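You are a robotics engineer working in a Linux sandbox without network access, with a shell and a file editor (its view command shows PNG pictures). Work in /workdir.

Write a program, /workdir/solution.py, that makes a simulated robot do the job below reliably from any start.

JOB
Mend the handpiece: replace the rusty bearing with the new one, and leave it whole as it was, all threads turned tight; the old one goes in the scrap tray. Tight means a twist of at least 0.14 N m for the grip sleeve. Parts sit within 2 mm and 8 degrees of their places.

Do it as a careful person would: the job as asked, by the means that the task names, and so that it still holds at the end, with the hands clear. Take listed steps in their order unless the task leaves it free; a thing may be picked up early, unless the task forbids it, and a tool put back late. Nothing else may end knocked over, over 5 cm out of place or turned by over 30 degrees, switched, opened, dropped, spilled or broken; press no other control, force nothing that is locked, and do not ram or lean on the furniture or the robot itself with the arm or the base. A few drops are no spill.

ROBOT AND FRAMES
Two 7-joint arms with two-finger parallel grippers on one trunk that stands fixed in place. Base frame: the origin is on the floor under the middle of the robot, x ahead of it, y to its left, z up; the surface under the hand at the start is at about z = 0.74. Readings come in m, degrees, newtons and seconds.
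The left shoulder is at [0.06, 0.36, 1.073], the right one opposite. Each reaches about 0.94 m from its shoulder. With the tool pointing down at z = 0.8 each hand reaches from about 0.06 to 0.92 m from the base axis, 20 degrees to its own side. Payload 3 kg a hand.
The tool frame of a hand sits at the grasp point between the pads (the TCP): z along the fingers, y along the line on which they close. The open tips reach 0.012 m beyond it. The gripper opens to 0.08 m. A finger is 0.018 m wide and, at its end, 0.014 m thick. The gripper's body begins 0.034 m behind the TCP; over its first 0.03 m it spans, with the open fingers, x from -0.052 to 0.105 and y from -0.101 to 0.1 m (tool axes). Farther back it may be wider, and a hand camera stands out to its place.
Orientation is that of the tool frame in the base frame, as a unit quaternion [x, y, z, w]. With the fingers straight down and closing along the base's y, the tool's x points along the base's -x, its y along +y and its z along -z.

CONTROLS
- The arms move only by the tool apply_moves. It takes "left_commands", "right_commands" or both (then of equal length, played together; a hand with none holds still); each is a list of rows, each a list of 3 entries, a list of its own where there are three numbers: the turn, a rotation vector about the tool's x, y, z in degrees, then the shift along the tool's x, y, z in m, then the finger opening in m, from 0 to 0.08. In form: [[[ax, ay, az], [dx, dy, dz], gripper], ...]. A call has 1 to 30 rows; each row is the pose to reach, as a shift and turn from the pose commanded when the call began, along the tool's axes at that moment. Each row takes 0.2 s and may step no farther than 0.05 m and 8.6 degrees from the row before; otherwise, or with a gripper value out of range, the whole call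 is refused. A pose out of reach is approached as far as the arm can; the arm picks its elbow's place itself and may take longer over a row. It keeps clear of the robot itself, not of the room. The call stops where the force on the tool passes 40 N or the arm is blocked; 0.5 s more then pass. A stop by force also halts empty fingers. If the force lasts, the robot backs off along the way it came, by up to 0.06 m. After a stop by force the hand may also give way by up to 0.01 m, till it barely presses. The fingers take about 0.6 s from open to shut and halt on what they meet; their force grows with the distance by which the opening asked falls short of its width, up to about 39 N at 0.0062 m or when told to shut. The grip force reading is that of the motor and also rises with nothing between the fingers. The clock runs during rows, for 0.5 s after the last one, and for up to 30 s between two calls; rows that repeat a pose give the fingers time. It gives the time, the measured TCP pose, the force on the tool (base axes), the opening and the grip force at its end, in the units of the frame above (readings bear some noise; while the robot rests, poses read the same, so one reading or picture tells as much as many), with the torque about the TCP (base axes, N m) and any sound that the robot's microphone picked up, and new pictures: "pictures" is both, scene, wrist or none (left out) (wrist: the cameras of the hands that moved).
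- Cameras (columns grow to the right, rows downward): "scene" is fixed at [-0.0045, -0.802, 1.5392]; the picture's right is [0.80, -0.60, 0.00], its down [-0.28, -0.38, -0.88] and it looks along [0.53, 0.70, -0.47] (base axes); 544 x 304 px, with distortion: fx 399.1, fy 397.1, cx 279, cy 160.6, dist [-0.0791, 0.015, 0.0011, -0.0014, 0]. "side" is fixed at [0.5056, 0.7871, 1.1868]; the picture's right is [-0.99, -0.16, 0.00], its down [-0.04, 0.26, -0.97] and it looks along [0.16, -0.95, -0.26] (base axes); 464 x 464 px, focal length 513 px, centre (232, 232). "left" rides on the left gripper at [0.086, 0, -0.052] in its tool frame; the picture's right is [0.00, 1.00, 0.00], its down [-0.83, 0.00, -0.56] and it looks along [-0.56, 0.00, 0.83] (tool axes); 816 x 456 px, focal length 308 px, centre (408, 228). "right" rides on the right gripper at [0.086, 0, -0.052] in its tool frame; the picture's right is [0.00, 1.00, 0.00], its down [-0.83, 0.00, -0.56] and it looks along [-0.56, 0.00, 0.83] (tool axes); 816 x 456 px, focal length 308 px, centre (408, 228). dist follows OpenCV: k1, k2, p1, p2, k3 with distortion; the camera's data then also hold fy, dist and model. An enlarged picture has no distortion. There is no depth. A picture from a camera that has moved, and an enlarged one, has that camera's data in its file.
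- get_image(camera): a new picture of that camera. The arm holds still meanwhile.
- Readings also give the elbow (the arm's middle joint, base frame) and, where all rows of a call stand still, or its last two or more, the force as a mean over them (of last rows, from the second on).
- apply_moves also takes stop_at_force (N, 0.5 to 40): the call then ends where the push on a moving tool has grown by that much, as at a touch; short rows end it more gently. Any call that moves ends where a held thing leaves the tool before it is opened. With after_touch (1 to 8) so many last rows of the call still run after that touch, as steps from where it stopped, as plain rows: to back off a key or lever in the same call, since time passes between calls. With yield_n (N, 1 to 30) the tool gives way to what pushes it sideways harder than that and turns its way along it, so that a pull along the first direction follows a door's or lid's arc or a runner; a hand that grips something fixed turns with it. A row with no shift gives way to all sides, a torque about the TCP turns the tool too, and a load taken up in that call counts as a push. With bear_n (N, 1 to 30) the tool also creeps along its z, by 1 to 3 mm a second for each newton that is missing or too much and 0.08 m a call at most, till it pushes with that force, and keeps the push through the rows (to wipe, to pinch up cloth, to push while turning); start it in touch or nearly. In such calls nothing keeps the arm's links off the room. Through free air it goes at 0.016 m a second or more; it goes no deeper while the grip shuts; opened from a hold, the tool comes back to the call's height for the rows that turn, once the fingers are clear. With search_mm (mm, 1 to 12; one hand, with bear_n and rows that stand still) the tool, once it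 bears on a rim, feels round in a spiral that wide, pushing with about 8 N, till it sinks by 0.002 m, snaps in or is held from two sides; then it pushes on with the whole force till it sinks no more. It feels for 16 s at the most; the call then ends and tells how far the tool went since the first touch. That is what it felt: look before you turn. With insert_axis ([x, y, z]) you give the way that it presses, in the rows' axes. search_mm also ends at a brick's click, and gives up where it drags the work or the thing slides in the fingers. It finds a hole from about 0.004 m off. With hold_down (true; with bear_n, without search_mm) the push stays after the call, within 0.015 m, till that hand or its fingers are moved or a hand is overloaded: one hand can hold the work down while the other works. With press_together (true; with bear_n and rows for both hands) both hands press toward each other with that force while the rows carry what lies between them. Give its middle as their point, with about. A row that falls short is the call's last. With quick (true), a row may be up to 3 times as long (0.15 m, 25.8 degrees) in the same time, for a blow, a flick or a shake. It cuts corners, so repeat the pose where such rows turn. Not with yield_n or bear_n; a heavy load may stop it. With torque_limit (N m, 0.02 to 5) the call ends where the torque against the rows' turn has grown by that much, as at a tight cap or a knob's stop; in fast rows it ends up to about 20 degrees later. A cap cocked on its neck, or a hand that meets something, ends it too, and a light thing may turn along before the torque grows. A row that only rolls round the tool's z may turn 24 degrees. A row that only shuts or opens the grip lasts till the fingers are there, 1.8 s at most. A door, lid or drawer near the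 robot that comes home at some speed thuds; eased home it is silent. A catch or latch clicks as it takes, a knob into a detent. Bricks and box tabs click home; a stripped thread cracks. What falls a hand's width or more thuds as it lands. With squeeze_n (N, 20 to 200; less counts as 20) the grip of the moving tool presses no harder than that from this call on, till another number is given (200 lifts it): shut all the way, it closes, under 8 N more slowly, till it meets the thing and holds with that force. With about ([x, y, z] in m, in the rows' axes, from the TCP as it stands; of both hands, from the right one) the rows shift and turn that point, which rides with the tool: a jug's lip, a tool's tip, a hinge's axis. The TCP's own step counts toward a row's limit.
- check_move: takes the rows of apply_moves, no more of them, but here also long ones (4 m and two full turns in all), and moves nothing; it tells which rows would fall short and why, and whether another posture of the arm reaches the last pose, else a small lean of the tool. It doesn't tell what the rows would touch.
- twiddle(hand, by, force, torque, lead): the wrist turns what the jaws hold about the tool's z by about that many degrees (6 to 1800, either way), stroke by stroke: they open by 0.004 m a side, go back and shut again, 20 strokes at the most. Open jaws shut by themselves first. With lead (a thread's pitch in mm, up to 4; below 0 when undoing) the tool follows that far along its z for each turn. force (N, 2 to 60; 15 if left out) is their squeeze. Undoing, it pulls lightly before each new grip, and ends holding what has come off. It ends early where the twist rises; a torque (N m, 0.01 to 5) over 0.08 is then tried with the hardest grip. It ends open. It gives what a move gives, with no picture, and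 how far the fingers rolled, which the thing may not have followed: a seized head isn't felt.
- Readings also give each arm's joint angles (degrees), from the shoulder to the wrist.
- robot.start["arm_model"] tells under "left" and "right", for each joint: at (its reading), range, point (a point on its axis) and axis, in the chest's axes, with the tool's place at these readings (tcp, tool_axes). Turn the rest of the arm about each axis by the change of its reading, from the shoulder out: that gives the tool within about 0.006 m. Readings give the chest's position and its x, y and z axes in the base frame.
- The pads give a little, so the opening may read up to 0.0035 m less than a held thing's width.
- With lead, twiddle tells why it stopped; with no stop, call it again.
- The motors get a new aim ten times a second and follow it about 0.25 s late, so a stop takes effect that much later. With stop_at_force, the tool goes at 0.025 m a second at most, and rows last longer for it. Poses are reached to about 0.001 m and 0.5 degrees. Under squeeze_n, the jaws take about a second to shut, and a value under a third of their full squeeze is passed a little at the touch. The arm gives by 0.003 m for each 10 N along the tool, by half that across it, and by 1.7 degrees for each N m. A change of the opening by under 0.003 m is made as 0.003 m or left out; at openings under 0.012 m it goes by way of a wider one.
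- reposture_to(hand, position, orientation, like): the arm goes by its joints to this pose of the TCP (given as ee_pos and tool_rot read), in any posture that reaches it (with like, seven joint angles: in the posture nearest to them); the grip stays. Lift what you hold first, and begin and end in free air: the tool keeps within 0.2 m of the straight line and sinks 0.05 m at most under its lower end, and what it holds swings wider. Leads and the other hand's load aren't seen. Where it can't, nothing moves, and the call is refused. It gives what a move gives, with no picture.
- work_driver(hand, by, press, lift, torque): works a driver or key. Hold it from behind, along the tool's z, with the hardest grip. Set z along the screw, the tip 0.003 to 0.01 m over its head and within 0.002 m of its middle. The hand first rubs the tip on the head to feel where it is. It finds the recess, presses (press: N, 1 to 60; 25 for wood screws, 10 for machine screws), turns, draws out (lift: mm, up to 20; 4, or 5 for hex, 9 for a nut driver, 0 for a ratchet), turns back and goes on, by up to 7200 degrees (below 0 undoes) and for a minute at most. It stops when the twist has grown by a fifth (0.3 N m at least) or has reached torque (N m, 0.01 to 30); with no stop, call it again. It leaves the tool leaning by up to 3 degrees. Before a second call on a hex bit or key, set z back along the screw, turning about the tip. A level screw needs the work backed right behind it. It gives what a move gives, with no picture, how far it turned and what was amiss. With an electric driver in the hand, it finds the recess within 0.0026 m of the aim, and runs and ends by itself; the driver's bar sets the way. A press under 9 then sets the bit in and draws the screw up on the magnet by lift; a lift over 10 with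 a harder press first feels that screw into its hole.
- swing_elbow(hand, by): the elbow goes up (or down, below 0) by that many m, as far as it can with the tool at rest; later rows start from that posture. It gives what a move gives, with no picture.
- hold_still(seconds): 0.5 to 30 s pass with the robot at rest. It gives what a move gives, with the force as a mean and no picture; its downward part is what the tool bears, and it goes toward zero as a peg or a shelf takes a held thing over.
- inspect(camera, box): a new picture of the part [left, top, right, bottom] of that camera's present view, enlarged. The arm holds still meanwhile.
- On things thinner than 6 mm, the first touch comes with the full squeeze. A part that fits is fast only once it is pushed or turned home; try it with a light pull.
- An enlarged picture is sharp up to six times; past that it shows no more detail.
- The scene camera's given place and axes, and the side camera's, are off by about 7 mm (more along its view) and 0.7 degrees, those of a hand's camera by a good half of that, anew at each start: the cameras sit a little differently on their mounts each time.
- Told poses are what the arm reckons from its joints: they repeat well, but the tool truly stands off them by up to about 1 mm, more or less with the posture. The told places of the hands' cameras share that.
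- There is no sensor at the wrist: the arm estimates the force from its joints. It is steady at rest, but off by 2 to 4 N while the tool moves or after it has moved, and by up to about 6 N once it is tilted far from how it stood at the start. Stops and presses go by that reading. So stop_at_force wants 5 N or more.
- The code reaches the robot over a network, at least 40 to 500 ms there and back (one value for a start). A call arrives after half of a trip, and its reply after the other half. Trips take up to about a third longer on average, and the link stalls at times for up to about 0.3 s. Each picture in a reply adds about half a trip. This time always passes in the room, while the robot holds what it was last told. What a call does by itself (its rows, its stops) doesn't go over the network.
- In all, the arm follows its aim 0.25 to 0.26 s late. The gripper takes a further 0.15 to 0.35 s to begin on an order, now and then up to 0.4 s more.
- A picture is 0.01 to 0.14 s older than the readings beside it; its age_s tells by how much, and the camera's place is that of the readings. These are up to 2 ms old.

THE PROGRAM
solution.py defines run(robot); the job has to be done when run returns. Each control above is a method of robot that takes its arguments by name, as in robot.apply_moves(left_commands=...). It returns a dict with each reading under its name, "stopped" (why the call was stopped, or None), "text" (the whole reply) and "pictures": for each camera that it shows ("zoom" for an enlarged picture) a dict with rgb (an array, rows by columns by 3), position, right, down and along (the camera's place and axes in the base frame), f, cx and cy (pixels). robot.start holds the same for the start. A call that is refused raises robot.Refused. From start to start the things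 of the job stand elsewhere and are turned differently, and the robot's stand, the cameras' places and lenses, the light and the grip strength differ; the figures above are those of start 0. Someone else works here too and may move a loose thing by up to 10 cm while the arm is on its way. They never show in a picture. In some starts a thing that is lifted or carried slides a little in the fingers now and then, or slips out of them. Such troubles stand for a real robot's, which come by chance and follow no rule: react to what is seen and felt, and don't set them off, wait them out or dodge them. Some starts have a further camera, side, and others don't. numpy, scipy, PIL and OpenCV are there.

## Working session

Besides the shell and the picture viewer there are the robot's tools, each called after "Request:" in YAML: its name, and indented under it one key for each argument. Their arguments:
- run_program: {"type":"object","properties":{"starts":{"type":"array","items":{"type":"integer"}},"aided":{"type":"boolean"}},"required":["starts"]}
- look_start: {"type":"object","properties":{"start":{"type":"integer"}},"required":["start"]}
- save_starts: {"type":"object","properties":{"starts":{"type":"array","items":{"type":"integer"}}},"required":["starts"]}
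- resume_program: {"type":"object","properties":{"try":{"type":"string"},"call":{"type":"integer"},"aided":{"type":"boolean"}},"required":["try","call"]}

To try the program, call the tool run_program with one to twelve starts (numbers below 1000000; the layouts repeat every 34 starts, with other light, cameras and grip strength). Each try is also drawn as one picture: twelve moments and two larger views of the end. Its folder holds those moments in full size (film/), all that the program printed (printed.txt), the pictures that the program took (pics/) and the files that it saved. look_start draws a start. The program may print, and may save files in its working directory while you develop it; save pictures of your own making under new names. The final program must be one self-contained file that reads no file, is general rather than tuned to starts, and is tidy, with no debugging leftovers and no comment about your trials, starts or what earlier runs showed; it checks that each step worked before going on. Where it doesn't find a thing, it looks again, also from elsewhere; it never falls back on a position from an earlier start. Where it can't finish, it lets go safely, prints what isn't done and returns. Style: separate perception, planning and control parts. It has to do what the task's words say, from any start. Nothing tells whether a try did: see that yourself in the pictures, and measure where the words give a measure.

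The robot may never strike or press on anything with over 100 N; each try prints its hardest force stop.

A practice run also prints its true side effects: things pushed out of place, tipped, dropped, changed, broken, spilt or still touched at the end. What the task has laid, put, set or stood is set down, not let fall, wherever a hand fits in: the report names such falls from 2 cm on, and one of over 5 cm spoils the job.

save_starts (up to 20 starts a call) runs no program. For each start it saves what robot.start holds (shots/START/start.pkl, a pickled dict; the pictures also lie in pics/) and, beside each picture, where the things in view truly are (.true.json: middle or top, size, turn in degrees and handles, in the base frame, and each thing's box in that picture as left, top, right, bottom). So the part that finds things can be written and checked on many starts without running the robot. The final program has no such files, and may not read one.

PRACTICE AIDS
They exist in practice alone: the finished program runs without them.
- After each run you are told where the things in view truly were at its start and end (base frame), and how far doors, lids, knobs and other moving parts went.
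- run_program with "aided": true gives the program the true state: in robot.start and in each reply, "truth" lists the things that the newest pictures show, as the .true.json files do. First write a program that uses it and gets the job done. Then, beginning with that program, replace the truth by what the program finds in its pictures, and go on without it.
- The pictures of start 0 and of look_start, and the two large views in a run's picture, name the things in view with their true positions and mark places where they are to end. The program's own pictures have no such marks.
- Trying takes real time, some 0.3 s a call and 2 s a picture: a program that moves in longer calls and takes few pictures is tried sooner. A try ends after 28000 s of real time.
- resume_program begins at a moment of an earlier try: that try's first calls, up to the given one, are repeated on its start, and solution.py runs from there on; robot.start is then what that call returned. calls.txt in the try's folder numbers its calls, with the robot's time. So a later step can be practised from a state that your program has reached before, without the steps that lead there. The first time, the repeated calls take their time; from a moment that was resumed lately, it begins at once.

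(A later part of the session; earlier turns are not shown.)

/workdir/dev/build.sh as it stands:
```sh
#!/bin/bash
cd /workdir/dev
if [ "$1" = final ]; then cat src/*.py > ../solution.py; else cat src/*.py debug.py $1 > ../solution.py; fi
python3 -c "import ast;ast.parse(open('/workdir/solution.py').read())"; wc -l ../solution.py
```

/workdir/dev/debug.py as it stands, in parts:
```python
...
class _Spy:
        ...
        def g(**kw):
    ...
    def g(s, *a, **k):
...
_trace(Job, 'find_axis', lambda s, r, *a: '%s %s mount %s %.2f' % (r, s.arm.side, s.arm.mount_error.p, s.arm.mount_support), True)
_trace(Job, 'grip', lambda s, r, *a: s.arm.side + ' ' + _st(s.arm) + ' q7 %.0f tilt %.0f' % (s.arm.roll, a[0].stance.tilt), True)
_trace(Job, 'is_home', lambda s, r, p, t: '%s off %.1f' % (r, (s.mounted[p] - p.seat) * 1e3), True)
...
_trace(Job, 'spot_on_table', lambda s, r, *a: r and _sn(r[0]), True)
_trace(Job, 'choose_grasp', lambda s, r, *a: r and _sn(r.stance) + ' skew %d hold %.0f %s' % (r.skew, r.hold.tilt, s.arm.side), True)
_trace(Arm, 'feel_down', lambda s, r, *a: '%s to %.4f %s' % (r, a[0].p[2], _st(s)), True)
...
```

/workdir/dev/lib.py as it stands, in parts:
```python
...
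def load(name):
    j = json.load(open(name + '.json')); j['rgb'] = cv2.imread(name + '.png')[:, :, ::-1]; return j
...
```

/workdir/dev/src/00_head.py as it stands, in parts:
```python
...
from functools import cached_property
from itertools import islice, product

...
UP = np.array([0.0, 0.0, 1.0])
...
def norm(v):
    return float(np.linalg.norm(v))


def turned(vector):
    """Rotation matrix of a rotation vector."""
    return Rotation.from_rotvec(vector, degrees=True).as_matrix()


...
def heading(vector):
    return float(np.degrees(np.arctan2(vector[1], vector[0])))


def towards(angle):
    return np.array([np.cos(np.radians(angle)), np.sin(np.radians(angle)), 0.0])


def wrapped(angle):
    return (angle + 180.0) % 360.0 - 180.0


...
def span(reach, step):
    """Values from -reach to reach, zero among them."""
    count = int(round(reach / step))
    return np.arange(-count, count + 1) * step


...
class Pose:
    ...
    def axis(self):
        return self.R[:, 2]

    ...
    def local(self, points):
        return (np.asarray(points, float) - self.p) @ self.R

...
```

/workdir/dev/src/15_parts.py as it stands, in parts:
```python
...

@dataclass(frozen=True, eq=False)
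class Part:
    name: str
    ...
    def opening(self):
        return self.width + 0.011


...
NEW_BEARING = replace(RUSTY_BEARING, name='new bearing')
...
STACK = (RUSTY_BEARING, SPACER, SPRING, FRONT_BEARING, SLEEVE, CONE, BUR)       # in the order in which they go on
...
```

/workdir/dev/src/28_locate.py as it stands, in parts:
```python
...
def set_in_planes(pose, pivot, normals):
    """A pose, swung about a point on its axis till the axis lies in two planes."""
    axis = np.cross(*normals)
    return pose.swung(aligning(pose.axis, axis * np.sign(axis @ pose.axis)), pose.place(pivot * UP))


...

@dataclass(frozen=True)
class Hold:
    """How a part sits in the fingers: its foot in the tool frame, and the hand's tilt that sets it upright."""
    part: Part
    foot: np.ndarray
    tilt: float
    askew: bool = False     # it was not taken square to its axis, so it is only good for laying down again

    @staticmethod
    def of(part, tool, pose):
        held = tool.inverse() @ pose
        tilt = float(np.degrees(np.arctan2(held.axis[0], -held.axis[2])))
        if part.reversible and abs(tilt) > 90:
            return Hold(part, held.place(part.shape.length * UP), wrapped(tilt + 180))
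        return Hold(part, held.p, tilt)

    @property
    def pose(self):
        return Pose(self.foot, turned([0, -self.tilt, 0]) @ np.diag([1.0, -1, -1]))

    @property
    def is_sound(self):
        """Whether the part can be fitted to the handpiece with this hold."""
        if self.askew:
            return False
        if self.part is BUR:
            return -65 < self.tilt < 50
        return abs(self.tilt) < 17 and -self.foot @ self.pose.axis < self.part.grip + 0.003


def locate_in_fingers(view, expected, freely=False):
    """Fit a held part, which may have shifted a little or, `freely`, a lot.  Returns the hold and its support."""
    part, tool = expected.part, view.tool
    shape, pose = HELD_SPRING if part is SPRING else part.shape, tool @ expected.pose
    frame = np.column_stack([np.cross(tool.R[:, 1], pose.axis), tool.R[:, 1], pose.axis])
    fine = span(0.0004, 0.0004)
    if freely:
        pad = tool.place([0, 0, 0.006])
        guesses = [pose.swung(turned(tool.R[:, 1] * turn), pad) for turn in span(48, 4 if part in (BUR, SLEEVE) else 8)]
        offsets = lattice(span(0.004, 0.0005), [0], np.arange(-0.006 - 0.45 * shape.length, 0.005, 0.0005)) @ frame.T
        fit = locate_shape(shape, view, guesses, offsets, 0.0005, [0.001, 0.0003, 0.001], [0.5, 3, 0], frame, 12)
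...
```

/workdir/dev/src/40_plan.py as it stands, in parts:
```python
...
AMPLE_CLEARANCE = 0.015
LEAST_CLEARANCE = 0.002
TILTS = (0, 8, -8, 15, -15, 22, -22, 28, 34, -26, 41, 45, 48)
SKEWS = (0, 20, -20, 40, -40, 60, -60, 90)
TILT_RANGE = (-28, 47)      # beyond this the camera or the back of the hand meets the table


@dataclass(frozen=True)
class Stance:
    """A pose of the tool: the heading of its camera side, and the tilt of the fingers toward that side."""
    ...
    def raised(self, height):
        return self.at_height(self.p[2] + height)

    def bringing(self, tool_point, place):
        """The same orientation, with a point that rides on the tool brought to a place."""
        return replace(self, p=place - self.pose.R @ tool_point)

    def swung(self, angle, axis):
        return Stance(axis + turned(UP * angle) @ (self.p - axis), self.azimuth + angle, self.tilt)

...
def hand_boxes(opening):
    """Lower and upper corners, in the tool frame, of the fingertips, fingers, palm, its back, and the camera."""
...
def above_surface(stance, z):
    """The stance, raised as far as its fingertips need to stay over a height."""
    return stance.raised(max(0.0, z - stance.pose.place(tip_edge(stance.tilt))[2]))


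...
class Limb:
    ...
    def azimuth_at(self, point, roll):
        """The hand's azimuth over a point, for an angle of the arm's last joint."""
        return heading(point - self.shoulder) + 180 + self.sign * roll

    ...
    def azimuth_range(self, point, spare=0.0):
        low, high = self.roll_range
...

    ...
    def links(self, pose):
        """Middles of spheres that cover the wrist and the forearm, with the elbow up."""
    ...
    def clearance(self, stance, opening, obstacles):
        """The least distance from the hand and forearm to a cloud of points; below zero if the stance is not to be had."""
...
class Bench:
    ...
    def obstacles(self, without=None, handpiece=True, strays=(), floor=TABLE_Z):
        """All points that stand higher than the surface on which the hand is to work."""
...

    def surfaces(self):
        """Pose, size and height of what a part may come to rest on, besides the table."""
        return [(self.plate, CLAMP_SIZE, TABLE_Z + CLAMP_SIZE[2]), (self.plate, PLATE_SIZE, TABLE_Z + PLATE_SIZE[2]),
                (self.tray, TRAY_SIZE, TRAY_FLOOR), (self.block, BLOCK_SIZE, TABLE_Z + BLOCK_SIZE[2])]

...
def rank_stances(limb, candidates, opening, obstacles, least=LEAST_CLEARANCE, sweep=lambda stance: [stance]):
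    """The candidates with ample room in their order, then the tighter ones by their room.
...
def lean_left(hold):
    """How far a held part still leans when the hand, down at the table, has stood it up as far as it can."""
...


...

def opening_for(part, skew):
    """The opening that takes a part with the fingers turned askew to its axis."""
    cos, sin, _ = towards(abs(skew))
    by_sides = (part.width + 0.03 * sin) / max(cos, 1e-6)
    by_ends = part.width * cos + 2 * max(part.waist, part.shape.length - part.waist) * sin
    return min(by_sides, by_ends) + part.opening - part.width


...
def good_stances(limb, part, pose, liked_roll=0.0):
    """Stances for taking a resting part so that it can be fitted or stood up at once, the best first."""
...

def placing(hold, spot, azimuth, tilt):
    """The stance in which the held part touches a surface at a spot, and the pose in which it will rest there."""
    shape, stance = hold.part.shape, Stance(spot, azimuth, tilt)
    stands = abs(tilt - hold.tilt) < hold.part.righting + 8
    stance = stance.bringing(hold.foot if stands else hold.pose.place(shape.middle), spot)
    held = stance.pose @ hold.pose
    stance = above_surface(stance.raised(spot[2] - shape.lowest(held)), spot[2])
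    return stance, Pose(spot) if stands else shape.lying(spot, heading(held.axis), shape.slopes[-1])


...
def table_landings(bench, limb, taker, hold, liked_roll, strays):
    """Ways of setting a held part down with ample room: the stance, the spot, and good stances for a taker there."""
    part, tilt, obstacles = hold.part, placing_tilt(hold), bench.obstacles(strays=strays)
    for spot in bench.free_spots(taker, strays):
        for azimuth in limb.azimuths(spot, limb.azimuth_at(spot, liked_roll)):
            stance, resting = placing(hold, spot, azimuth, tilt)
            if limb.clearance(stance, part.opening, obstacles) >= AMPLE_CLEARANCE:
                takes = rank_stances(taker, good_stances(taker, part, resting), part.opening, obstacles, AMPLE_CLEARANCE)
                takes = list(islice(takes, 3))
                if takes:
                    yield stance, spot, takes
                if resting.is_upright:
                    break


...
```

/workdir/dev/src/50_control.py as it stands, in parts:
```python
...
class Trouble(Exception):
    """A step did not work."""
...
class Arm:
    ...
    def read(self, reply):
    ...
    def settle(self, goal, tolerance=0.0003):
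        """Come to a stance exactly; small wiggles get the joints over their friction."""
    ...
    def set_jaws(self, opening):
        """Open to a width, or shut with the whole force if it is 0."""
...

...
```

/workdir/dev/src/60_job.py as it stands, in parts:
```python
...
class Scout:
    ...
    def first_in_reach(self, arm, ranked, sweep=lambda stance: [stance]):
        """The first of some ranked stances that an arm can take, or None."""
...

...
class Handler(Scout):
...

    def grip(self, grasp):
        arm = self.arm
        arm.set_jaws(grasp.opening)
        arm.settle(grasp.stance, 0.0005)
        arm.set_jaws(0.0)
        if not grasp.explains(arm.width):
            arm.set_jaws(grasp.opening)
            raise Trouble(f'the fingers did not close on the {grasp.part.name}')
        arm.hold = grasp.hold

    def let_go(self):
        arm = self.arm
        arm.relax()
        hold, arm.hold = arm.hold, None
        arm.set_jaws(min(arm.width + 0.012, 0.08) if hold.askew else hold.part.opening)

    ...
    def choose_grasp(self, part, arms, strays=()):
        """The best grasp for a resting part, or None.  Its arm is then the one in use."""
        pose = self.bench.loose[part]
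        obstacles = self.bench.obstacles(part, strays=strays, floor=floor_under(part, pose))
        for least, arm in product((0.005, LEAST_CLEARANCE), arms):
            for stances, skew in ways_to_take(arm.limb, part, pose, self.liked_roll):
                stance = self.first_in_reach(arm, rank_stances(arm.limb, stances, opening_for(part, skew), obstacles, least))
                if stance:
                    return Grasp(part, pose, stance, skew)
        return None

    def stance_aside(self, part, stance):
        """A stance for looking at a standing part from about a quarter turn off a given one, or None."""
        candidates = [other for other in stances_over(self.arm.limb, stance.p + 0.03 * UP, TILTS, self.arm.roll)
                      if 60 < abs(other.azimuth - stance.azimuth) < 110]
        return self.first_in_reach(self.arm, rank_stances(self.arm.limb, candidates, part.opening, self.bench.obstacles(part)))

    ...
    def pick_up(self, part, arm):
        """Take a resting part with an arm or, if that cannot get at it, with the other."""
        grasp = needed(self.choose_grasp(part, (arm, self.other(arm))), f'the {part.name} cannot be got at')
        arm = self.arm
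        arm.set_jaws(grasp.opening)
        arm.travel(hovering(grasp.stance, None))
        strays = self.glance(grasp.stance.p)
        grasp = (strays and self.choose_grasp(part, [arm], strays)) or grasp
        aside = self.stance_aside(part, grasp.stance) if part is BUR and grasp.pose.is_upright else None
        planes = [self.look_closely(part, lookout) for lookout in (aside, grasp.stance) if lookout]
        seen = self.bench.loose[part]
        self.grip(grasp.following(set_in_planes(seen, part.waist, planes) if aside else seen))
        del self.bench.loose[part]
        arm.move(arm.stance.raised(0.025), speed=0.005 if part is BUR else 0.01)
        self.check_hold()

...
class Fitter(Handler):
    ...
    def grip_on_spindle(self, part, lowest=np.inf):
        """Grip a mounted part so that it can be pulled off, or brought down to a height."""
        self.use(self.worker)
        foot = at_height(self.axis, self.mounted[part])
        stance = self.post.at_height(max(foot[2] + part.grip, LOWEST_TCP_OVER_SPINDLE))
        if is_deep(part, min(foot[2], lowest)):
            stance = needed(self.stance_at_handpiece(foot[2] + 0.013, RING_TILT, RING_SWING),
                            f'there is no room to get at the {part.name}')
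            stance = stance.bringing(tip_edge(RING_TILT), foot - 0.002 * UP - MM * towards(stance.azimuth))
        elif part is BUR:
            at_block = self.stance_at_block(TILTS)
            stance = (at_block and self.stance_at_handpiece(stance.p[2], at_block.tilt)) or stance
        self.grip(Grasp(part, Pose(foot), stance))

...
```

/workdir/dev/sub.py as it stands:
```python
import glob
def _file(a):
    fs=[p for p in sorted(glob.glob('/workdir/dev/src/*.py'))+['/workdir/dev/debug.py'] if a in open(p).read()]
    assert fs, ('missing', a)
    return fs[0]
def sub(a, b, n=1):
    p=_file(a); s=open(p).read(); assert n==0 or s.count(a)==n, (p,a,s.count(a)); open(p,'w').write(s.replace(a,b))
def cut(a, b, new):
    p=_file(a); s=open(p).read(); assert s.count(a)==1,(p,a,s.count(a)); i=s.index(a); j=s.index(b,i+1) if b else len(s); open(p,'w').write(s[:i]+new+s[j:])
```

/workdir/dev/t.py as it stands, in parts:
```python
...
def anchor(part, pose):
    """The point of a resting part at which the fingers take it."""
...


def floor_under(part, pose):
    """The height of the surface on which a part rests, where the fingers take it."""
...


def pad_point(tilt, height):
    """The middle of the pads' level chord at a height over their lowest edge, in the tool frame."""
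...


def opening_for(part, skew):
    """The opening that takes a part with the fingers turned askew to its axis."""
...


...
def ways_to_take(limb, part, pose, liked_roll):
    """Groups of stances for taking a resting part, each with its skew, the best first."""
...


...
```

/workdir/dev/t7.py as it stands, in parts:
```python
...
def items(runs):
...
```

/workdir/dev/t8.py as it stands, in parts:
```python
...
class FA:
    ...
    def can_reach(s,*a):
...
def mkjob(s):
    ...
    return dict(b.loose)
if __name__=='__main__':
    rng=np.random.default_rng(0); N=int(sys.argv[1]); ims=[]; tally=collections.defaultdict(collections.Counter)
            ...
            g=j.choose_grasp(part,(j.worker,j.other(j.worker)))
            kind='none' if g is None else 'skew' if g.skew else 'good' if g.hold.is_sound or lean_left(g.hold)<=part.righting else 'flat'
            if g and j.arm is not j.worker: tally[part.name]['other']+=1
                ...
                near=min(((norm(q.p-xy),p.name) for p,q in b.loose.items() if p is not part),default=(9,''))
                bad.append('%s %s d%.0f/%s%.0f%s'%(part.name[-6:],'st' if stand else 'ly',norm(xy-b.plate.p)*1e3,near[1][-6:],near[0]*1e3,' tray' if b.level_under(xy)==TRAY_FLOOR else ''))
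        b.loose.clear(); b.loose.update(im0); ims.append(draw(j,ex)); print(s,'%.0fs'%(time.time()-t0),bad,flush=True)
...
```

View /workdir/v/a.jpg

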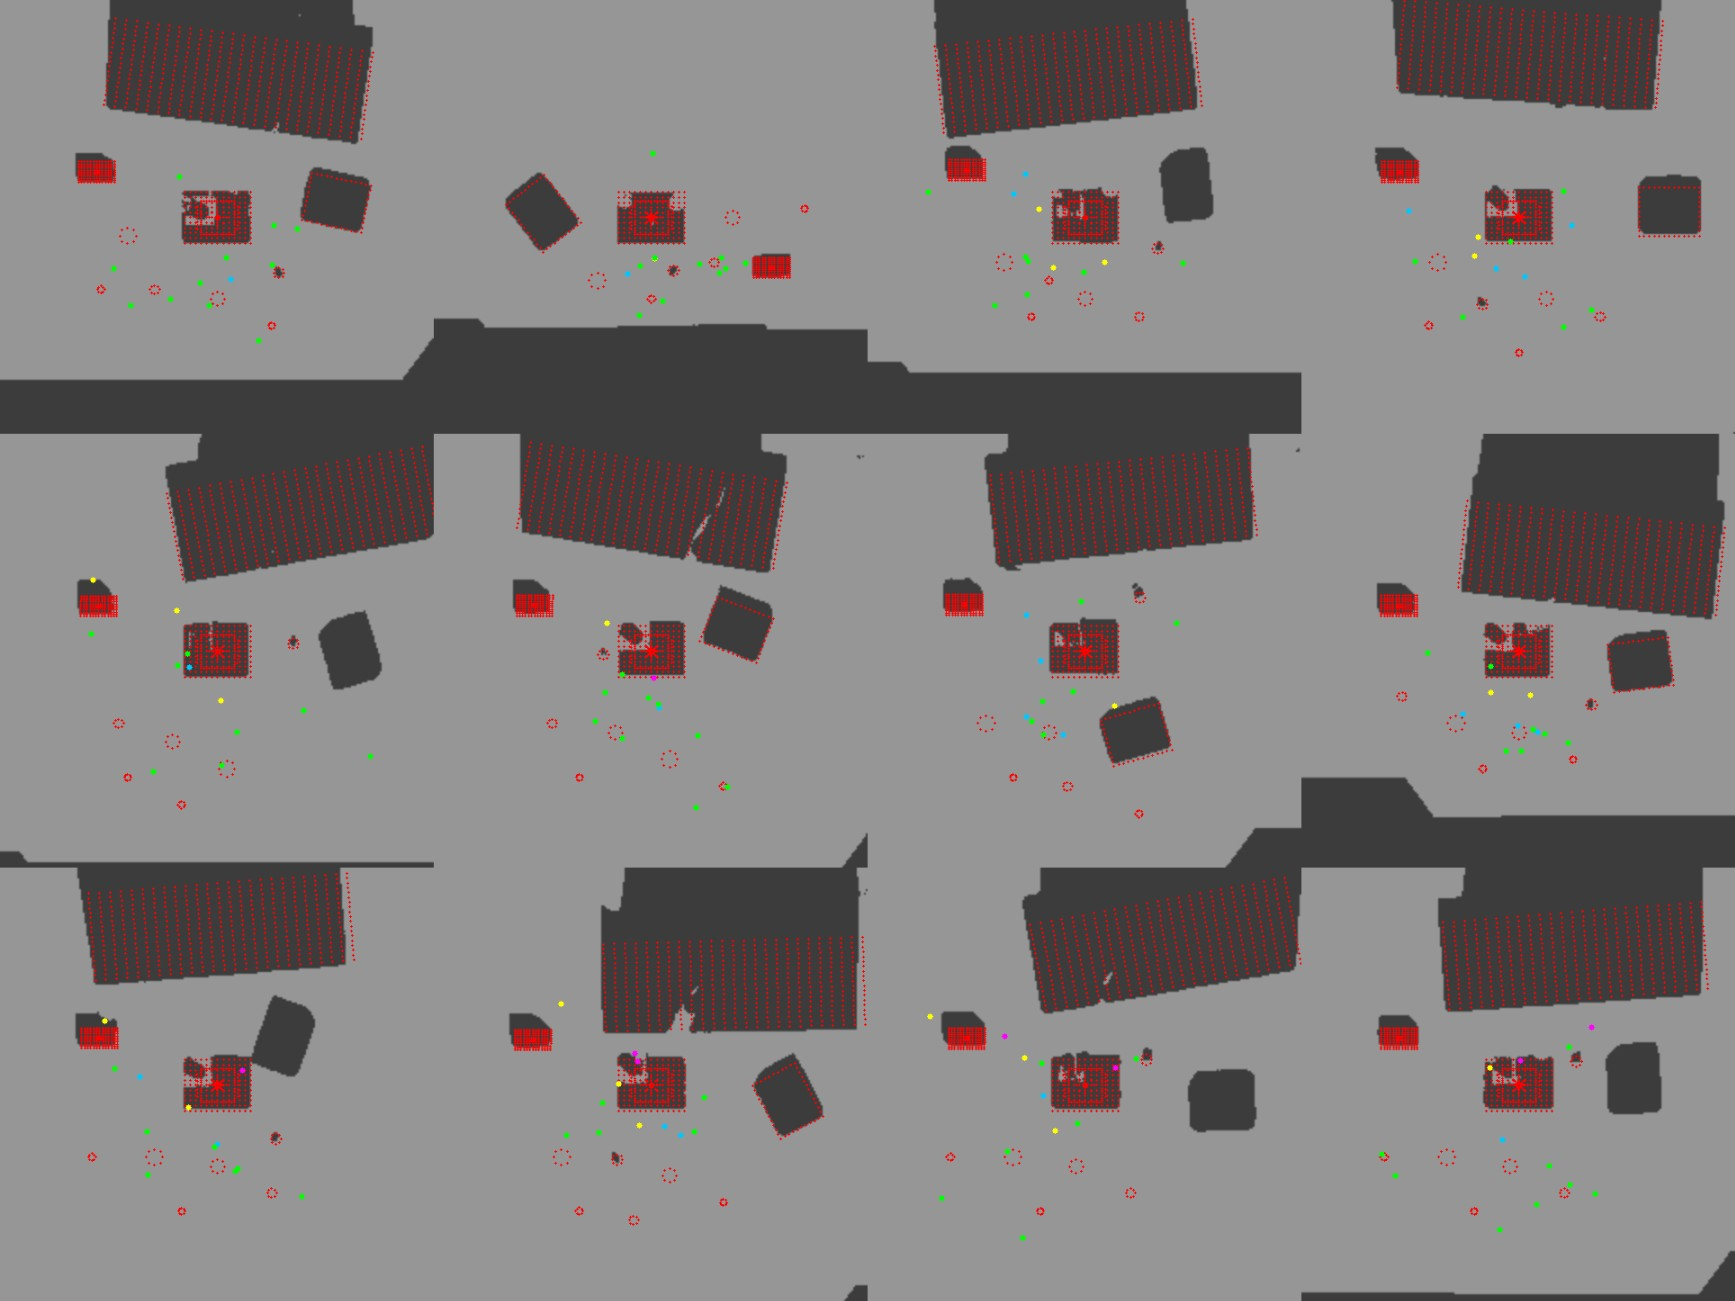

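```bash
cd /workdir/dev; time python3 t8.py 24 | cut -c1-220 | grep -v "\[\]"; python3 - <<'E'
import pickle
s=pickle.load(open('/workdir/shots/0/start.pkl','rb')); m=s['arm_model']['left']
for k,v in m.items(): print(k,v)
E
```

```text
2 3s ['bur ly d51/earing172']
3 2s ['spring ly d42/sleeve124']
4 4s ['earing st d90/e cone254', 'spring ly d46/earing151', 'spacer st d39/e cone132']
5 4s ['bur ly d223/9000', 'earing ly d47/e cone181', 'e cone st d81/bur233', 'earing st d70/bur203', 'earing st d42/e cone187', 'e cone ly d57/earing136']
6 7s ['spacer ly d40/e cone96', 'spring ly d38/e cone97']
7 3s ['bur ly d42/earing150', 'bur ly d58/9000']
8 4s ['earing st d123/bur266', 'sleeve ly d72/e cone124', 'earing st d194/e cone333']
9 4s ['earing ly d61/earing167', 'earing ly d61/sleeve177', 'bur ly d63/9000']
10 3s ['spacer ly d45/e cone177']
11 4s ['earing st d76/bur179']
13 3s ['spring ly d65/earing184', 'bur ly d86/earing172']
14 8s ['bur ly d79/earing154', 'earing st d72/bur174']
15 3s ['bur ly d79/earing210']
16 5s ['earing st d60/e cone191', 'bur ly d253/earing262']
17 6s ['earing st d40/e cone95', 'bur ly d105/9000']
18 1s ['bur ly d279/9000']
19 3s ['bur ly d54/9000', 'bur ly d67/9000']
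20 7s ['earing st d49/sleeve160']
21 3s ['spacer ly d74/e cone213']
22 5s ['earing st d42/e cone96', 'earing st d81/e cone211', 'earing st d183/e cone296']
23 5s ['earing st d41/e cone95', 'bur ly d58/9000']
24 7s ['bur ly d46/9000', 'spacer ly d55/earing96', 'spacer ly d41/sleeve163']
26 2s ['bur ly d52/earing91', 'earing st d81/e cone216']
27 8s ['earing st d86/spacer176', 'earing st d72/spacer130', 'e cone ly d83/earing181', 'spring ly d48/earing154']
28 11s ['spring st d42/e cone123', 'spring st d39/e cone133']
29 3s ['bur ly d251/earing134']
30 7s ['bur ly d52/earing96']
31 4s ['sleeve ly d69/e cone80']
32 5s ['spring ly d92/bur160', 'earing st d48/earing123']
nose cone {'flat': 35, 'good': 55, 'skew': 11, 'none': 3}
rusty bearing {'good': 52, 'none': 7, 'other': 1}
spring {'good': 80, 'skew': 21, 'none': 8, 'flat': 3, 'other': 1}
spacer {'good': 78, 'skew': 26, 'flat': 9, 'none': 6, 'other': 1}
front bearing {'good': 101, 'skew': 2, 'none': 2, 'other': 1}
new bearing {'good': 60, 'none': 12, 'other': 3, 'skew': 3}
bur {'flat': 43, 'good': 18, 'skew': 36, 'none': 18, 'other': 1}
grip sleeve {'skew': 6, 'good': 83, 'flat': 20, 'none': 2}
Counter({'good': 527, 'flat': 110, 'skew': 105, 'none': 58, 'other': 8})
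at [8.78, -15.63, 5.19, 124.9, 1.55, 70.68, 13.26]
range [[-164.0, 164.0], [-99.0, 99.0], [-164.0, 164.0], [6.0, 174.0], [-164.0, 164.0], [-33.0, 179.0], [-209.0, 119.0]]
point [[0.06, 0.36, 0.0], [0.06, 0.36, 0.0], [-0.0241, 0.373, 0.3043], [0.0529, 0.3535, 0.3265], [0.4317, 0.262, 0.2772], [0.4317, 0.262, 0.2772], [0.5173, 0.2416, 0.1702]]
axis [[0.0, 0.0, -1.0], [0.1526, 0.9883, 0.0], [0.2662, -0.0411, -0.963], [0.238, 0.971, 0.0243], [-0.9184, 0.2168, 0.331], [0.2294, 0.9733, -0.0012], [0.0004, 0.0011, 1.0]]
slides [False, False, False, False, False, False, False]
tcp [0.5173, 0.2415, 0.0702]
tool_axes [[-1.0, 0.0, 0.0004], [0.0, 1.0, -0.0011], [-0.0004, -0.0011, -1.0]]
real	2m37.756s
user	2m37.384s
sys	0m1.062s
```

```bash
cd /workdir/dev; python3 - <<'E'
s=open('t8.py').read()
s=s.replace("if __name__=='__main__':","""def why(j,part):
    b=j.bench; pose=b.loose[part]; ob=b.obstacles(part,floor=floor_under(part,pose)); best=(-9,None,0,None)
    for arm in j.arms:
        for sts,skew in ways_to_take(arm.limb,part,pose,0):
            for st in sts:
                if arm.can_reach(st):
                    c=arm.limb.clearance(st,opening_for(part,skew),ob)
                    if c>best[0]: best=(c,st,skew,arm)
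    c,st,skew,arm=best
    if c<-.5: return 'reach'
    boxes=hand_boxes(opening_for(part,skew)); beyond=abs(st.pose.local(ob)[:,None]-boxes.mean(1))-(boxes[:,1]-boxes[:,0])/2
    d=np.c_[np.linalg.norm(np.maximum(beyond,0),axis=2)+np.minimum(beyond.max(2),0),cdist(ob,arm.limb.links(st.pose)).min(1)-.06]
    i,k=np.unravel_index(d.argmin(),d.shape); q=ob[i]-b.plate.p
    return '%.0fmm t%d sk%d %s@r%.0fz%.0f'%(c*1e3,st.tilt,skew,'tip fing palm back cam link'.split()[k],norm(q[:2])*1e3,q[2]*1e3)
FAILS=[]
if __name__=='__main__':""")
s=s.replace("""                bad.append(""","""                FAILS.append((s,part.name,{p.name:(q.p,q.R) for p,q in b.loose.items()},[p.name for p in j.mounted])); bad.append('%s %s %s %s'%(part.name[-6:],'st' if stand else 'ly',((xy-b.plate.p)[:2]*1e3).round(),why(j,part))); continue
                bad.append(""")
s+="    pickle.dump(FAILS,open('/workdir/v/fails.pkl','wb'))\n"
open('t8.py','w').write(s)
E
time python3 t8.py 24 | cut -c1-420 | grep -v "\[\]"
```

```text
2 3s ['bur ly [-19.  48.] 2mm t-22 sk-60 back@r14z86']
3 2s ['spring ly [ 6. 42.] 1mm t-26 sk-60 tip@r33z15']
4 6s ['earing st [ 61. -66.] -16mm t34 sk0 palm@r13z86', 'spring ly [40. 23.] -8mm t-26 sk-20 tip@r36z15', 'spacer st [-39.   3.] -0mm t48 sk0 tip@r36z15']
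5 6s ['bur ly [148. 167.] reach', 'earing ly [ 13. -45.] -4mm t48 sk-40 fing@r36z31', 'e cone st [ 72. -38.] -21mm t-26 sk0 link@r13z129', 'earing st [69. -8.] -20mm t28 sk0 palm@r3z107', 'earing st [42. -2.] -13mm t-26 sk0 palm@r14z75', 'e cone ly [ 15. -54.] -6mm t8 sk0 palm@r13z129']
6 9s ['spacer ly [-39.  -5.] 1mm t-22 sk-60 back@r13z86', 'spring ly [-38.   6.] -1mm t-22 sk60 tip@r40z15']
7 4s ['bur ly [  1. -42.] -6mm t48 sk60 cam@r12z132', 'bur ly [ 55. -17.] 0mm t-22 sk0 back@r13z86']
8 4s ['earing st [105. -63.] -14mm t34 sk0 link@r3z142', 'sleeve ly [-60. -39.] -0mm t28 sk-20 fing@r117z22', 'earing st [ 125. -148.] reach']
9 5s ['earing ly [ 56. -23.] -9mm t8 sk20 cam@r142z84', 'earing ly [58. 18.] -10mm t8 sk-40 link@r3z142', 'bur ly [ 2. 63.] 0mm t-26 sk-40 palm@r148z56']
10 3s ['spacer ly [41. 18.] -7mm t-26 sk90 tip@r31z15']
11 5s ['earing st [73. 21.] -2mm t-8 sk0 palm@r28z46']
13 3s ['spring ly [63. 16.] -6mm t-22 sk40 fing@r40z31', 'bur ly [86. -4.] -8mm t-26 sk-60 fing@r34z31']
14 8s ['bur ly [ 73. -29.] 0mm t0 sk-40 palm@r30z46', 'earing st [68. 23.] 1mm t0 sk0 palm@r40z46']
15 4s ['bur ly [62. 49.] -1mm t34 sk40 tip@r45z5']
16 6s ['earing st [ 54. -25.] 1mm t-8 sk0 back@r13z64', 'bur ly [ 58. 246.] -1mm t-8 sk60 tip@r239z10']
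17 8s ['earing st [-40.  -2.] -1mm t-22 sk0 back@r13z86', 'bur ly [105.   1.] -11mm t-26 sk60 cam@r40z46']
18 2s ['bur ly [170. 221.] -12mm t-26 sk60 back@r286z84']
19 4s ['bur ly [ 27. -47.] 0mm t28 sk0 tip@r56z5', 'bur ly [57. 35.] 0mm t8 sk60 tip@r70z5']
20 8s ['earing st [42. 26.] 0mm t-15 sk0 back@r14z86']
21 3s ['spacer ly [ 63. -38.] -10mm t-15 sk40 link@r3z142']
22 6s ['earing st [-42.  -6.] 1mm t-26 sk0 tip@r40z15', 'earing st [ 67. -46.] -3mm t15 sk0 palm@r28z46', 'earing st [ 117. -141.] reach']
23 8s ['earing st [-40.   6.] -0mm t-22 sk0 back@r13z86', 'bur ly [56. 13.] -1mm t-15 sk60 back@r14z75']
24 8s ['bur ly [-46.   5.] -0mm t-26 sk-60 tip@r70z5', 'spacer ly [55. -4.] -0mm t-8 sk-40 back@r13z64', 'spacer ly [41.  4.] -2mm t-22 sk90 tip@r36z15']
26 3s ['bur ly [52. -5.] -27mm t-22 sk0 palm@r6z93', 'earing st [ 78. -22.] -12mm t22 sk0 link@r3z142']
27 11s ['earing st [86. -5.] -4mm t-8 sk0 palm@r161z56', 'earing st [ 30. -66.] -1mm t45 sk0 tip@r58z5', 'e cone ly [ 32. -77.] 1mm t-22 sk40 palm@r189z42', 'spring ly [ 25. -42.] -1mm t48 sk60 fing@r35z32']
28 14s ['spring st [ 37. -18.] 0mm t-26 sk0 back@r13z86', 'spring st [38. -7.] -2mm t-22 sk0 back@r13z86']
29 3s ['bur ly [ 74. 239.] -2mm t15 sk60 fing@r242z20']
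30 7s ['bur ly [  3. -52.] 2mm t48 sk60 cam@r12z132']
31 4s ['sleeve ly [-62.  32.] 1mm t28 sk-40 tip@r43z5']
32 6s ['spring ly [83. 38.] 0mm t-8 sk-60 cam@r14z54', 'earing st [36. 32.] -2mm t-15 sk0 palm@r143z56']
nose cone {'flat': 35, 'good': 55, 'skew': 11, 'none': 3}
rusty bearing {'good': 52, 'none': 7, 'other': 1}
spring {'good': 80, 'skew': 21, 'none': 8, 'flat': 3, 'other': 1}
spacer {'good': 78, 'skew': 26, 'flat': 9, 'none': 6, 'other': 1}
front bearing {'good': 101, 'skew': 2, 'none': 2, 'other': 1}
new bearing {'good': 60, 'none': 12, 'other': 3, 'skew': 3}
bur {'flat': 43, 'good': 18, 'skew': 36, 'none': 18, 'other': 1}
grip sleeve {'skew': 6, 'good': 83, 'flat': 20, 'none': 2}
Counter({'good': 527, 'flat': 110, 'skew': 105, 'none': 58, 'other': 8})
real	3m8.266s
user	3m7.964s
sys	0m1.010s
```

```bash
cd /workdir/dev; cat > t9.py <<'E'
from t8 import *
F=pickle.load(open('/workdir/v/fails.pkl','rb')); P={p.name:p for p in (*STACK,NEW_BEARING)}; J={}
rng=np.random.default_rng(1)
def ev(arm,part,pose,ob,x,spare):
    az,tilt,dx,dy,up=x
    lo,hi=arm.limb.azimuth_range(pose.p)
    if not lo<az<hi: return -1
    skew=0 if pose.is_upright else wrapped(2*(az-heading(pose.axis)))/2
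    op=opening_for(part,skew)-0.011+spare+2*abs(dy)
    if op>.08: return -1
    st=Stance(anchor(part,pose)+dx*towards(az)+dy*towards(az+90),az,tilt)
    if pose.is_upright: st=above_surface(st,floor_under(part,pose)+.001)
    else: st=st.bringing(pad_point(tilt,min(part.shape.radius,.01)),st.p)
    st=st.raised(up)
    if not arm.can_reach(st): return -1
    return arm.limb.clearance(st,op,ob)
res=[]
for s,nm,loose,mounted in F:
    if s not in J: J[s]=mkjob(s)
    j=J[s]; b=j.bench; b.loose.clear(); b.loose.update({P[k]:Pose(*v) for k,v in loose.items()}); j.mounted.clear(); j.mounted.update({P[k]:P[k].seat for k in mounted})
    part=P[nm]; pose=b.loose[part]; ob=b.obstacles(part,floor=floor_under(part,pose)); ob=ob[(np.linalg.norm(ob-pose.p,axis=1)<.3)]
    row=[]
    for DX,DY in ((.006,0),(.006,.025)):
        best=-1
        for arm in j.arms:
            lo,hi=arm.limb.azimuth_range(pose.p); L=np.array([lo,-28,-DX,-DY,0]); H=np.array([hi,48,DX,DY,0])
            X=rng.uniform(L,H,(500,5)); sc=np.array([ev(arm,part,pose,ob,x,.007) for x in X])
            if sc.max()<-.5: continue
            for it in range(3):
                top=X[np.argsort(-sc)[:8]]; X=np.vstack([top,np.clip(np.repeat(top,20,0)+rng.normal(0,1,(160,5))*(H-L)*[.02,.08,.2,.1,0],L,H)]); sc=np.array([ev(arm,part,pose,ob,x,.007) for x in X])
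            best=max(best,sc.max())
        row.append(best)
    res.append(row)
res=np.array(res)*1e3; print(res.round().T.astype(int))
print((res>2).sum(0),(res>1).sum(0),(res>0).sum(0),len(res))
E
time python3 t9.py
```

```text
[[    4     8   -11    -6     2 -1000    -1   -17   -18   -10    -1     4     2    -5     2 -1000    13 -1000    -8    -7     5    -6     0    -1    -8     2     4
     -1     3     1     2    -5   -20     5     3     3    -8     4    -3 -1000     3     3     2     3     2   -26    -7     0    -1     4     0     2     2    -1
      2     6     6    -1]
 [    3     8    -4    -5     3 -1000    -2   -14    -6    -7    -1     5     4    -5     7 -1000     1 -1000    -3     1     1     2     4     6     0     1     5
     -1     8     1     4    -6   -21     4     3     7    -4     4     8 -1000     4     7     2     4     3   -17    -2     4     0     3     3     3     1    -1
      3     5     9     6]]
[24 29] [28 36] [29 37] 58
real	1m29.977s
user	1m29.065s
sys	0m1.455s
```

```bash
cd /workdir/dev; cat > t.py <<'E'
from sub import *
sub('SKEWS = (0, 20, -20, 40, -40, 60, -60, 90)\n','')
sub('''TILT_RANGE = (-28, 47)      # beyond this the camera or the back of the hand meets the table
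''','''TILT_RANGE = (-28, 47)      # beyond this the camera or the back of the hand meets the table
DICE = np.random.default_rng(0)
''')
sub('''        return self.width + 0.011
''','''        return self.width + SPARE_OPENING
''')
sub('''@dataclass(frozen=True, eq=False)
class Part:''','''SPARE_OPENING = 0.011


@dataclass(frozen=True, eq=False)
class Part:''')
cut('''def opening_for(part, skew):''','''def placing(hold''','''@dataclass(frozen=True)
class Grasp:
    """A way of taking a resting part.  `shift` and `offset` move the hand off it, along and across the pads."""
    part: Part
    pose: Pose
    azimuth: float
    tilt: float
    shift: float = 0.0
    offset: float = 0.0
    spare: float = SPARE_OPENING

    @cached_property
    def stance(self):
        place = anchor(self.part, self.pose) + turned(self.azimuth * UP) @ (self.shift, self.offset, 0)
        stance = Stance(place, self.azimuth, self.tilt)
        if self.pose.is_upright:
            return above_surface(stance, floor_under(self.part, self.pose) + 0.001)
        return stance.bringing(pad_point(self.tilt, min(self.part.shape.radius, 0.01)), place)

    @property
    def skew(self):
        """How far the fingers are turned off the axis of a lying part."""
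        return 0.0 if self.pose.is_upright else wrapped(2 * (self.azimuth - heading(self.pose.axis))) / 2

    @property
    def opening(self):
        part, (cos, sin, _) = self.part, towards(abs(self.skew))
        by_sides = (part.width + 0.03 * sin) / max(cos, 1e-6)
        by_ends = part.width * cos + 2 * max(part.waist, part.shape.length - part.waist) * sin
        return min(by_sides, by_ends) + 2 * abs(self.offset) + self.spare

    @property
    def hold(self):
        squared = self.pose.swung(turned(self.skew * UP), anchor(self.part, self.pose))
        hold = Hold.of(self.part, self.stance.pose, squared)
        return replace(hold, foot=hold.foot * (1, 0, 1), askew=abs(self.skew) > 1)

    def room(self, limb, obstacles):
        return limb.clearance(self.stance, self.opening, obstacles) if self.opening <= 0.08 else -1.0

    def following(self, pose):
        """The same grasp for the part in a slightly different pose."""
        turn = 0 if pose.is_upright else wrapped(heading(pose.axis) - heading(self.pose.axis))
        return replace(self, pose=pose, azimuth=self.azimuth + turn)


def stance_of(grasp):
    return [grasp.stance]


def square_grasps(limb, part, pose, tilts, liked_roll=0.0):
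    """Grasps that take a resting part by its middle and square to its axis."""
    if pose.is_upright:
        azimuths = limb.azimuths(pose.p, limb.azimuth_at(pose.p, liked_roll))
    else:
        low, high = limb.azimuth_range(pose.p)
        azimuths = [azimuth for azimuth in heading(pose.axis) + span(720, 180) if low < azimuth < high]
    return [Grasp(part, pose, azimuth, tilt) for tilt in tilts for azimuth in azimuths]


def good_grasps(limb, part, pose, liked_roll=0.0):
    """Grasps from which a resting part can be fitted or stood up at once, the best first."""
    if pose.is_upright:
        return square_grasps(limb, part, pose, [0], liked_roll)
    return sorted((grasp for grasp in square_grasps(limb, part, pose, TILTS)
                   if grasp.hold.is_sound or lean_left(grasp.hold) <= part.righting),
                  key=lambda grasp: lean_left(grasp.hold))


def odd_grasps(limb, part, pose, obstacles):
    """Grasps of any kind for a part in a tight place, the best first.  The best of random ones are improved."""
    azimuths = limb.azimuth_range(pose.p)

    def grasp_at(dials):
        azimuth, tilt = (np.interp(dial, (-1, 1), limits) for dial, limits in zip(dials, (azimuths, TILT_RANGE)))
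        return Grasp(part, pose, azimuth, tilt, 0.006 * dials[2], 0.025 * dials[3] ** 3, spare=0.007)

    def merit(dials):
        grasp = grasp_at(dials)
        oddness = 0.1 * abs(grasp.offset) + 0.15 * abs(grasp.shift) + 0.00002 * (abs(grasp.skew) + abs(grasp.tilt))
        return min(grasp.room(limb, obstacles), 0.008) - oddness

    found = []
    for draws in DICE.uniform(-1, 1, (10, 120, 4)):
        best = max(draws, key=merit)
        for _ in range(5):
            best = max([best, *np.clip(DICE.normal(best, (0.04, 0.15, 0.3, 0.2), (12, 4)), -1, 1)], key=merit)
        found.append(best)
    return [grasp for grasp in map(grasp_at, sorted(found, key=merit, reverse=True))
            if grasp.room(limb, obstacles) > LEAST_CLEARANCE / 2]


def ways_to_take(limb, part, pose, obstacles, liked_roll):
    """All grasps for a resting part that have room, the best first."""
    for grasps in (good_grasps(limb, part, pose, liked_roll), square_grasps(limb, part, pose, TILTS, liked_roll)):
        yield from islice(rank_stances(limb, grasps, part.opening, obstacles, 0.004, stance_of), 25)
    yield from odd_grasps(limb, part, pose, obstacles)


''')
sub('''                takes = rank_stances(taker, good_stances(taker, part, resting), part.opening, obstacles, AMPLE_CLEARANCE)
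                takes = list(islice(takes, 3))
''','''                takes = list(islice((grasp.stance for grasp in good_grasps(taker, part, resting)
                                     if grasp.room(taker, obstacles) >= AMPLE_CLEARANCE), 3))
''')
sub('''    def surfaces(self):''','''    def around(self, part, strays=()):
        """The obstacles to taking a loose part."""
        return self.obstacles(part, strays=strays, floor=floor_under(part, self.loose[part]))

    def surfaces(self):''')
cut('''    def grip(self, grasp):''','''    def let_go(''','''    def grip(self, stance, opening, hold):
        """Shut the fingers in a stance, so as to get an expected hold."""
        arm, part = self.arm, hold.part
        arm.set_jaws(opening)
        arm.settle(stance, 0.0005)
        arm.set_jaws(0.0)
        narrowest, widest = (min(part.width, part.shape.length), opening - 0.005) if hold.askew else (part.width,) * 2
        if not narrowest - 0.0045 < arm.width < widest + 0.001:
            arm.set_jaws(opening)
            raise Trouble(f'the fingers did not close on the {part.name}')
        arm.hold = hold

''')
sub('self.grip(Grasp(part, Pose(foot), stance))','self.grip(stance, part.opening, Hold.of(part, stance.pose, Pose(foot)))')
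cut('''        pose = self.bench.loose[part]
        obstacles = self.bench.obstacles(part, strays=strays''','''    def stance_aside(''','''        pose, obstacles = self.bench.loose[part], self.bench.around(part, strays)
        for arm in arms:
            grasp = self.first_in_reach(arm, ways_to_take(arm.limb, part, pose, obstacles, self.liked_roll), stance_of)
            if grasp:
                return grasp
        return None

''')
sub('''        seen = self.bench.loose[part]
        self.grip(grasp.following(set_in_planes(seen, part.waist, planes) if aside else seen))
''','''        if aside:
            self.bench.loose[part] = set_in_planes(self.bench.loose[part], part.waist, planes)
        grasp = grasp.following(self.bench.loose[part])
        if grasp.room(arm.limb, self.bench.around(part)) < LEAST_CLEARANCE / 2:
            grasp = self.choose_grasp(part, [arm]) or grasp
        self.grip(grasp.stance, grasp.opening, grasp.hold)
''')
sub("(s.arm.roll, a[0].stance.tilt), True)","(s.arm.roll, a[0].tilt), True)")
sub("' skew %d hold %.0f %s' % (r.skew, r.hold.tilt, s.arm.side)","' skew %d shift %.0f off %.0f hold %.0f %s room %.1f' % (r.skew, r.shift * 1e3, r.offset * 1e3, r.hold.tilt, s.arm.side, 1e3 * r.room(s.arm.limb, s.bench.around(r.part)))")
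s=open('t8.py').read()
s=s.replace("why(j,part)))","''))").replace("'skew' if g.skew else","'skew' if g.hold.askew else")
open('t8.py','w').write(s)
E
python3 t.py; ./build.sh; python3 undef.py; time python3 t8.py 12 | cut -c1-220 | grep -v "\[\]"
```

```text
2341 ../solution.py
undefined []
unused ['product']
unknown attrs []
long lines [551, 930, 1725, 1831, 1864]
5 3s ['bur ly [-44.  -4.] ']
8 5s ['bur ly [ 24. -42.] ']
11 5s ['earing st [42. -2.] ']
12 10s ['bur ly [ 32. -43.] ', 'spacer ly [-58.  -5.] ']
15 7s ['earing st [61.  2.] ']
25 5s ['bur ly [ 36. -35.] ', 'spacer ly [61.  8.] ']
26 4s ['earing st [88. -7.] ']
27 3s ['bur ly [ 46. -17.] ']
32 6s ['bur ly [-51.  17.] ']
nose cone {'flat': 18, 'good': 38, 'skew': 9}
rusty bearing {'good': 24, 'skew': 1, 'none': 1}
spring {'good': 45, 'skew': 15, 'flat': 1}
spacer {'good': 39, 'skew': 19, 'none': 2, 'flat': 2}
front bearing {'good': 39}
new bearing {'good': 31, 'none': 2, 'other': 1, 'skew': 2}
bur {'good': 8, 'skew': 26, 'flat': 14, 'none': 6}
grip sleeve {'flat': 10, 'good': 37, 'skew': 10, 'other': 1}
Counter({'good': 261, 'skew': 82, 'flat': 45, 'none': 11, 'other': 2})
real	2m55.449s
user	2m54.972s
sys	0m1.112s
```

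```bash
cd /workdir/dev; python3 - <<'E'
from sub import *
sub('from itertools import islice, product','from itertools import islice')
E
cat > x1.py <<'E'
_DROPS += [('stow_bur','bur',0.90,np.array([-.05,.10,0]),-40), ('set_down','nose cone',0.86,np.array([-.14,.10,0]),-50), ('set_down','grip sleeve',0.88,np.array([-.14,-.0,0]),-45),
           ('set_down','spring',0.86,np.array([-.08,.2,0]),-50), ('set_down','spacer',0.86,np.array([-.22,.05,0]),-50)]
E
./build.sh x1.py
```

```text
2343 ../solution.py
```

Request:
run_program:
  starts: [0,6]
  aided: true

```text
start 0: the program ran to its end; ended at 1698 s after 889 calls; force stops 0; side effects: none; picture: runs/036_start0/film.png
truly, at the start (base frame, m): bearing middle [0.598, -0.032, 0.743], turned -76.0 degrees; grip sleeve middle [0.69, 0.07, 0.842], turned -90.0 degrees; nose cone middle [0.69, 0.07, 0.877], turned -90.0 degrees; grinding bur middle [0.69, 0.07, 0.892], turned -90.0 degrees; scrap tray top [0.715, -0.128, 0.744], turned 78.0 degrees; scrap tray middle [0.715, -0.128, 0.751], turned 78.0 degrees
truly, at the end (base frame, m): bearing middle [0.69, 0.07, 0.83], turned -68.0 degrees; grip sleeve middle [0.69, 0.07, 0.842], turned 26.0 degrees; nose cone middle [0.69, 0.07, 0.877], turned 139.0 degrees; grinding bur middle [0.69, 0.07, 0.892], turned 165.0 degrees; rusty bearing middle [0.721, -0.121, 0.747], turned 130.0 degrees; scrap tray top [0.715, -0.128, 0.744], turned 78.0 degrees
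c52 check_hold : the bur is no longer in the fingers
c90 lay_aside : the left hand cannot get to [0.55 0.17 0.86]
c129 check_hold : the grip sleeve is no longer in the fingers
c244 check_hold : the spring is no longer in the fingers

start 6: the program ran to its end; ended at 1296 s after 703 calls; force stops 0; side effects: none; picture: runs/036_start6/film.png
truly, at the start (base frame, m): bearing middle [0.67, -0.036, 0.743], turned 83.0 degrees; grip sleeve middle [0.69, 0.07, 0.842], turned -90.0 degrees; nose cone middle [0.69, 0.07, 0.877], turned -90.0 degrees; grinding bur middle [0.69, 0.07, 0.892], turned -90.0 degrees; scrap tray top [0.7, -0.18, 0.744], turned -90.0 degrees
truly, at the end (base frame, m): bearing middle [0.69, 0.07, 0.829], turned -160.0 degrees; grip sleeve middle [0.69, 0.07, 0.842], turned 34.0 degrees; nose cone middle [0.69, 0.07, 0.877], turned -78.0 degrees; grinding bur middle [0.69, 0.07, 0.892], turned -54.0 degrees; rusty bearing middle [0.684, -0.179, 0.747], turned 107.0 degrees; scrap tray top [0.7, -0.18, 0.744], turned -90.0 degrees
c52 check_hold : the bur is no longer in the fingers
c90 lay_aside : the left hand cannot get to [0.55  0.169 0.86 ]
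c127 check_hold : the grip sleeve is no longer in the fingers
c186 check_hold : the spring is no longer in the fingers
```

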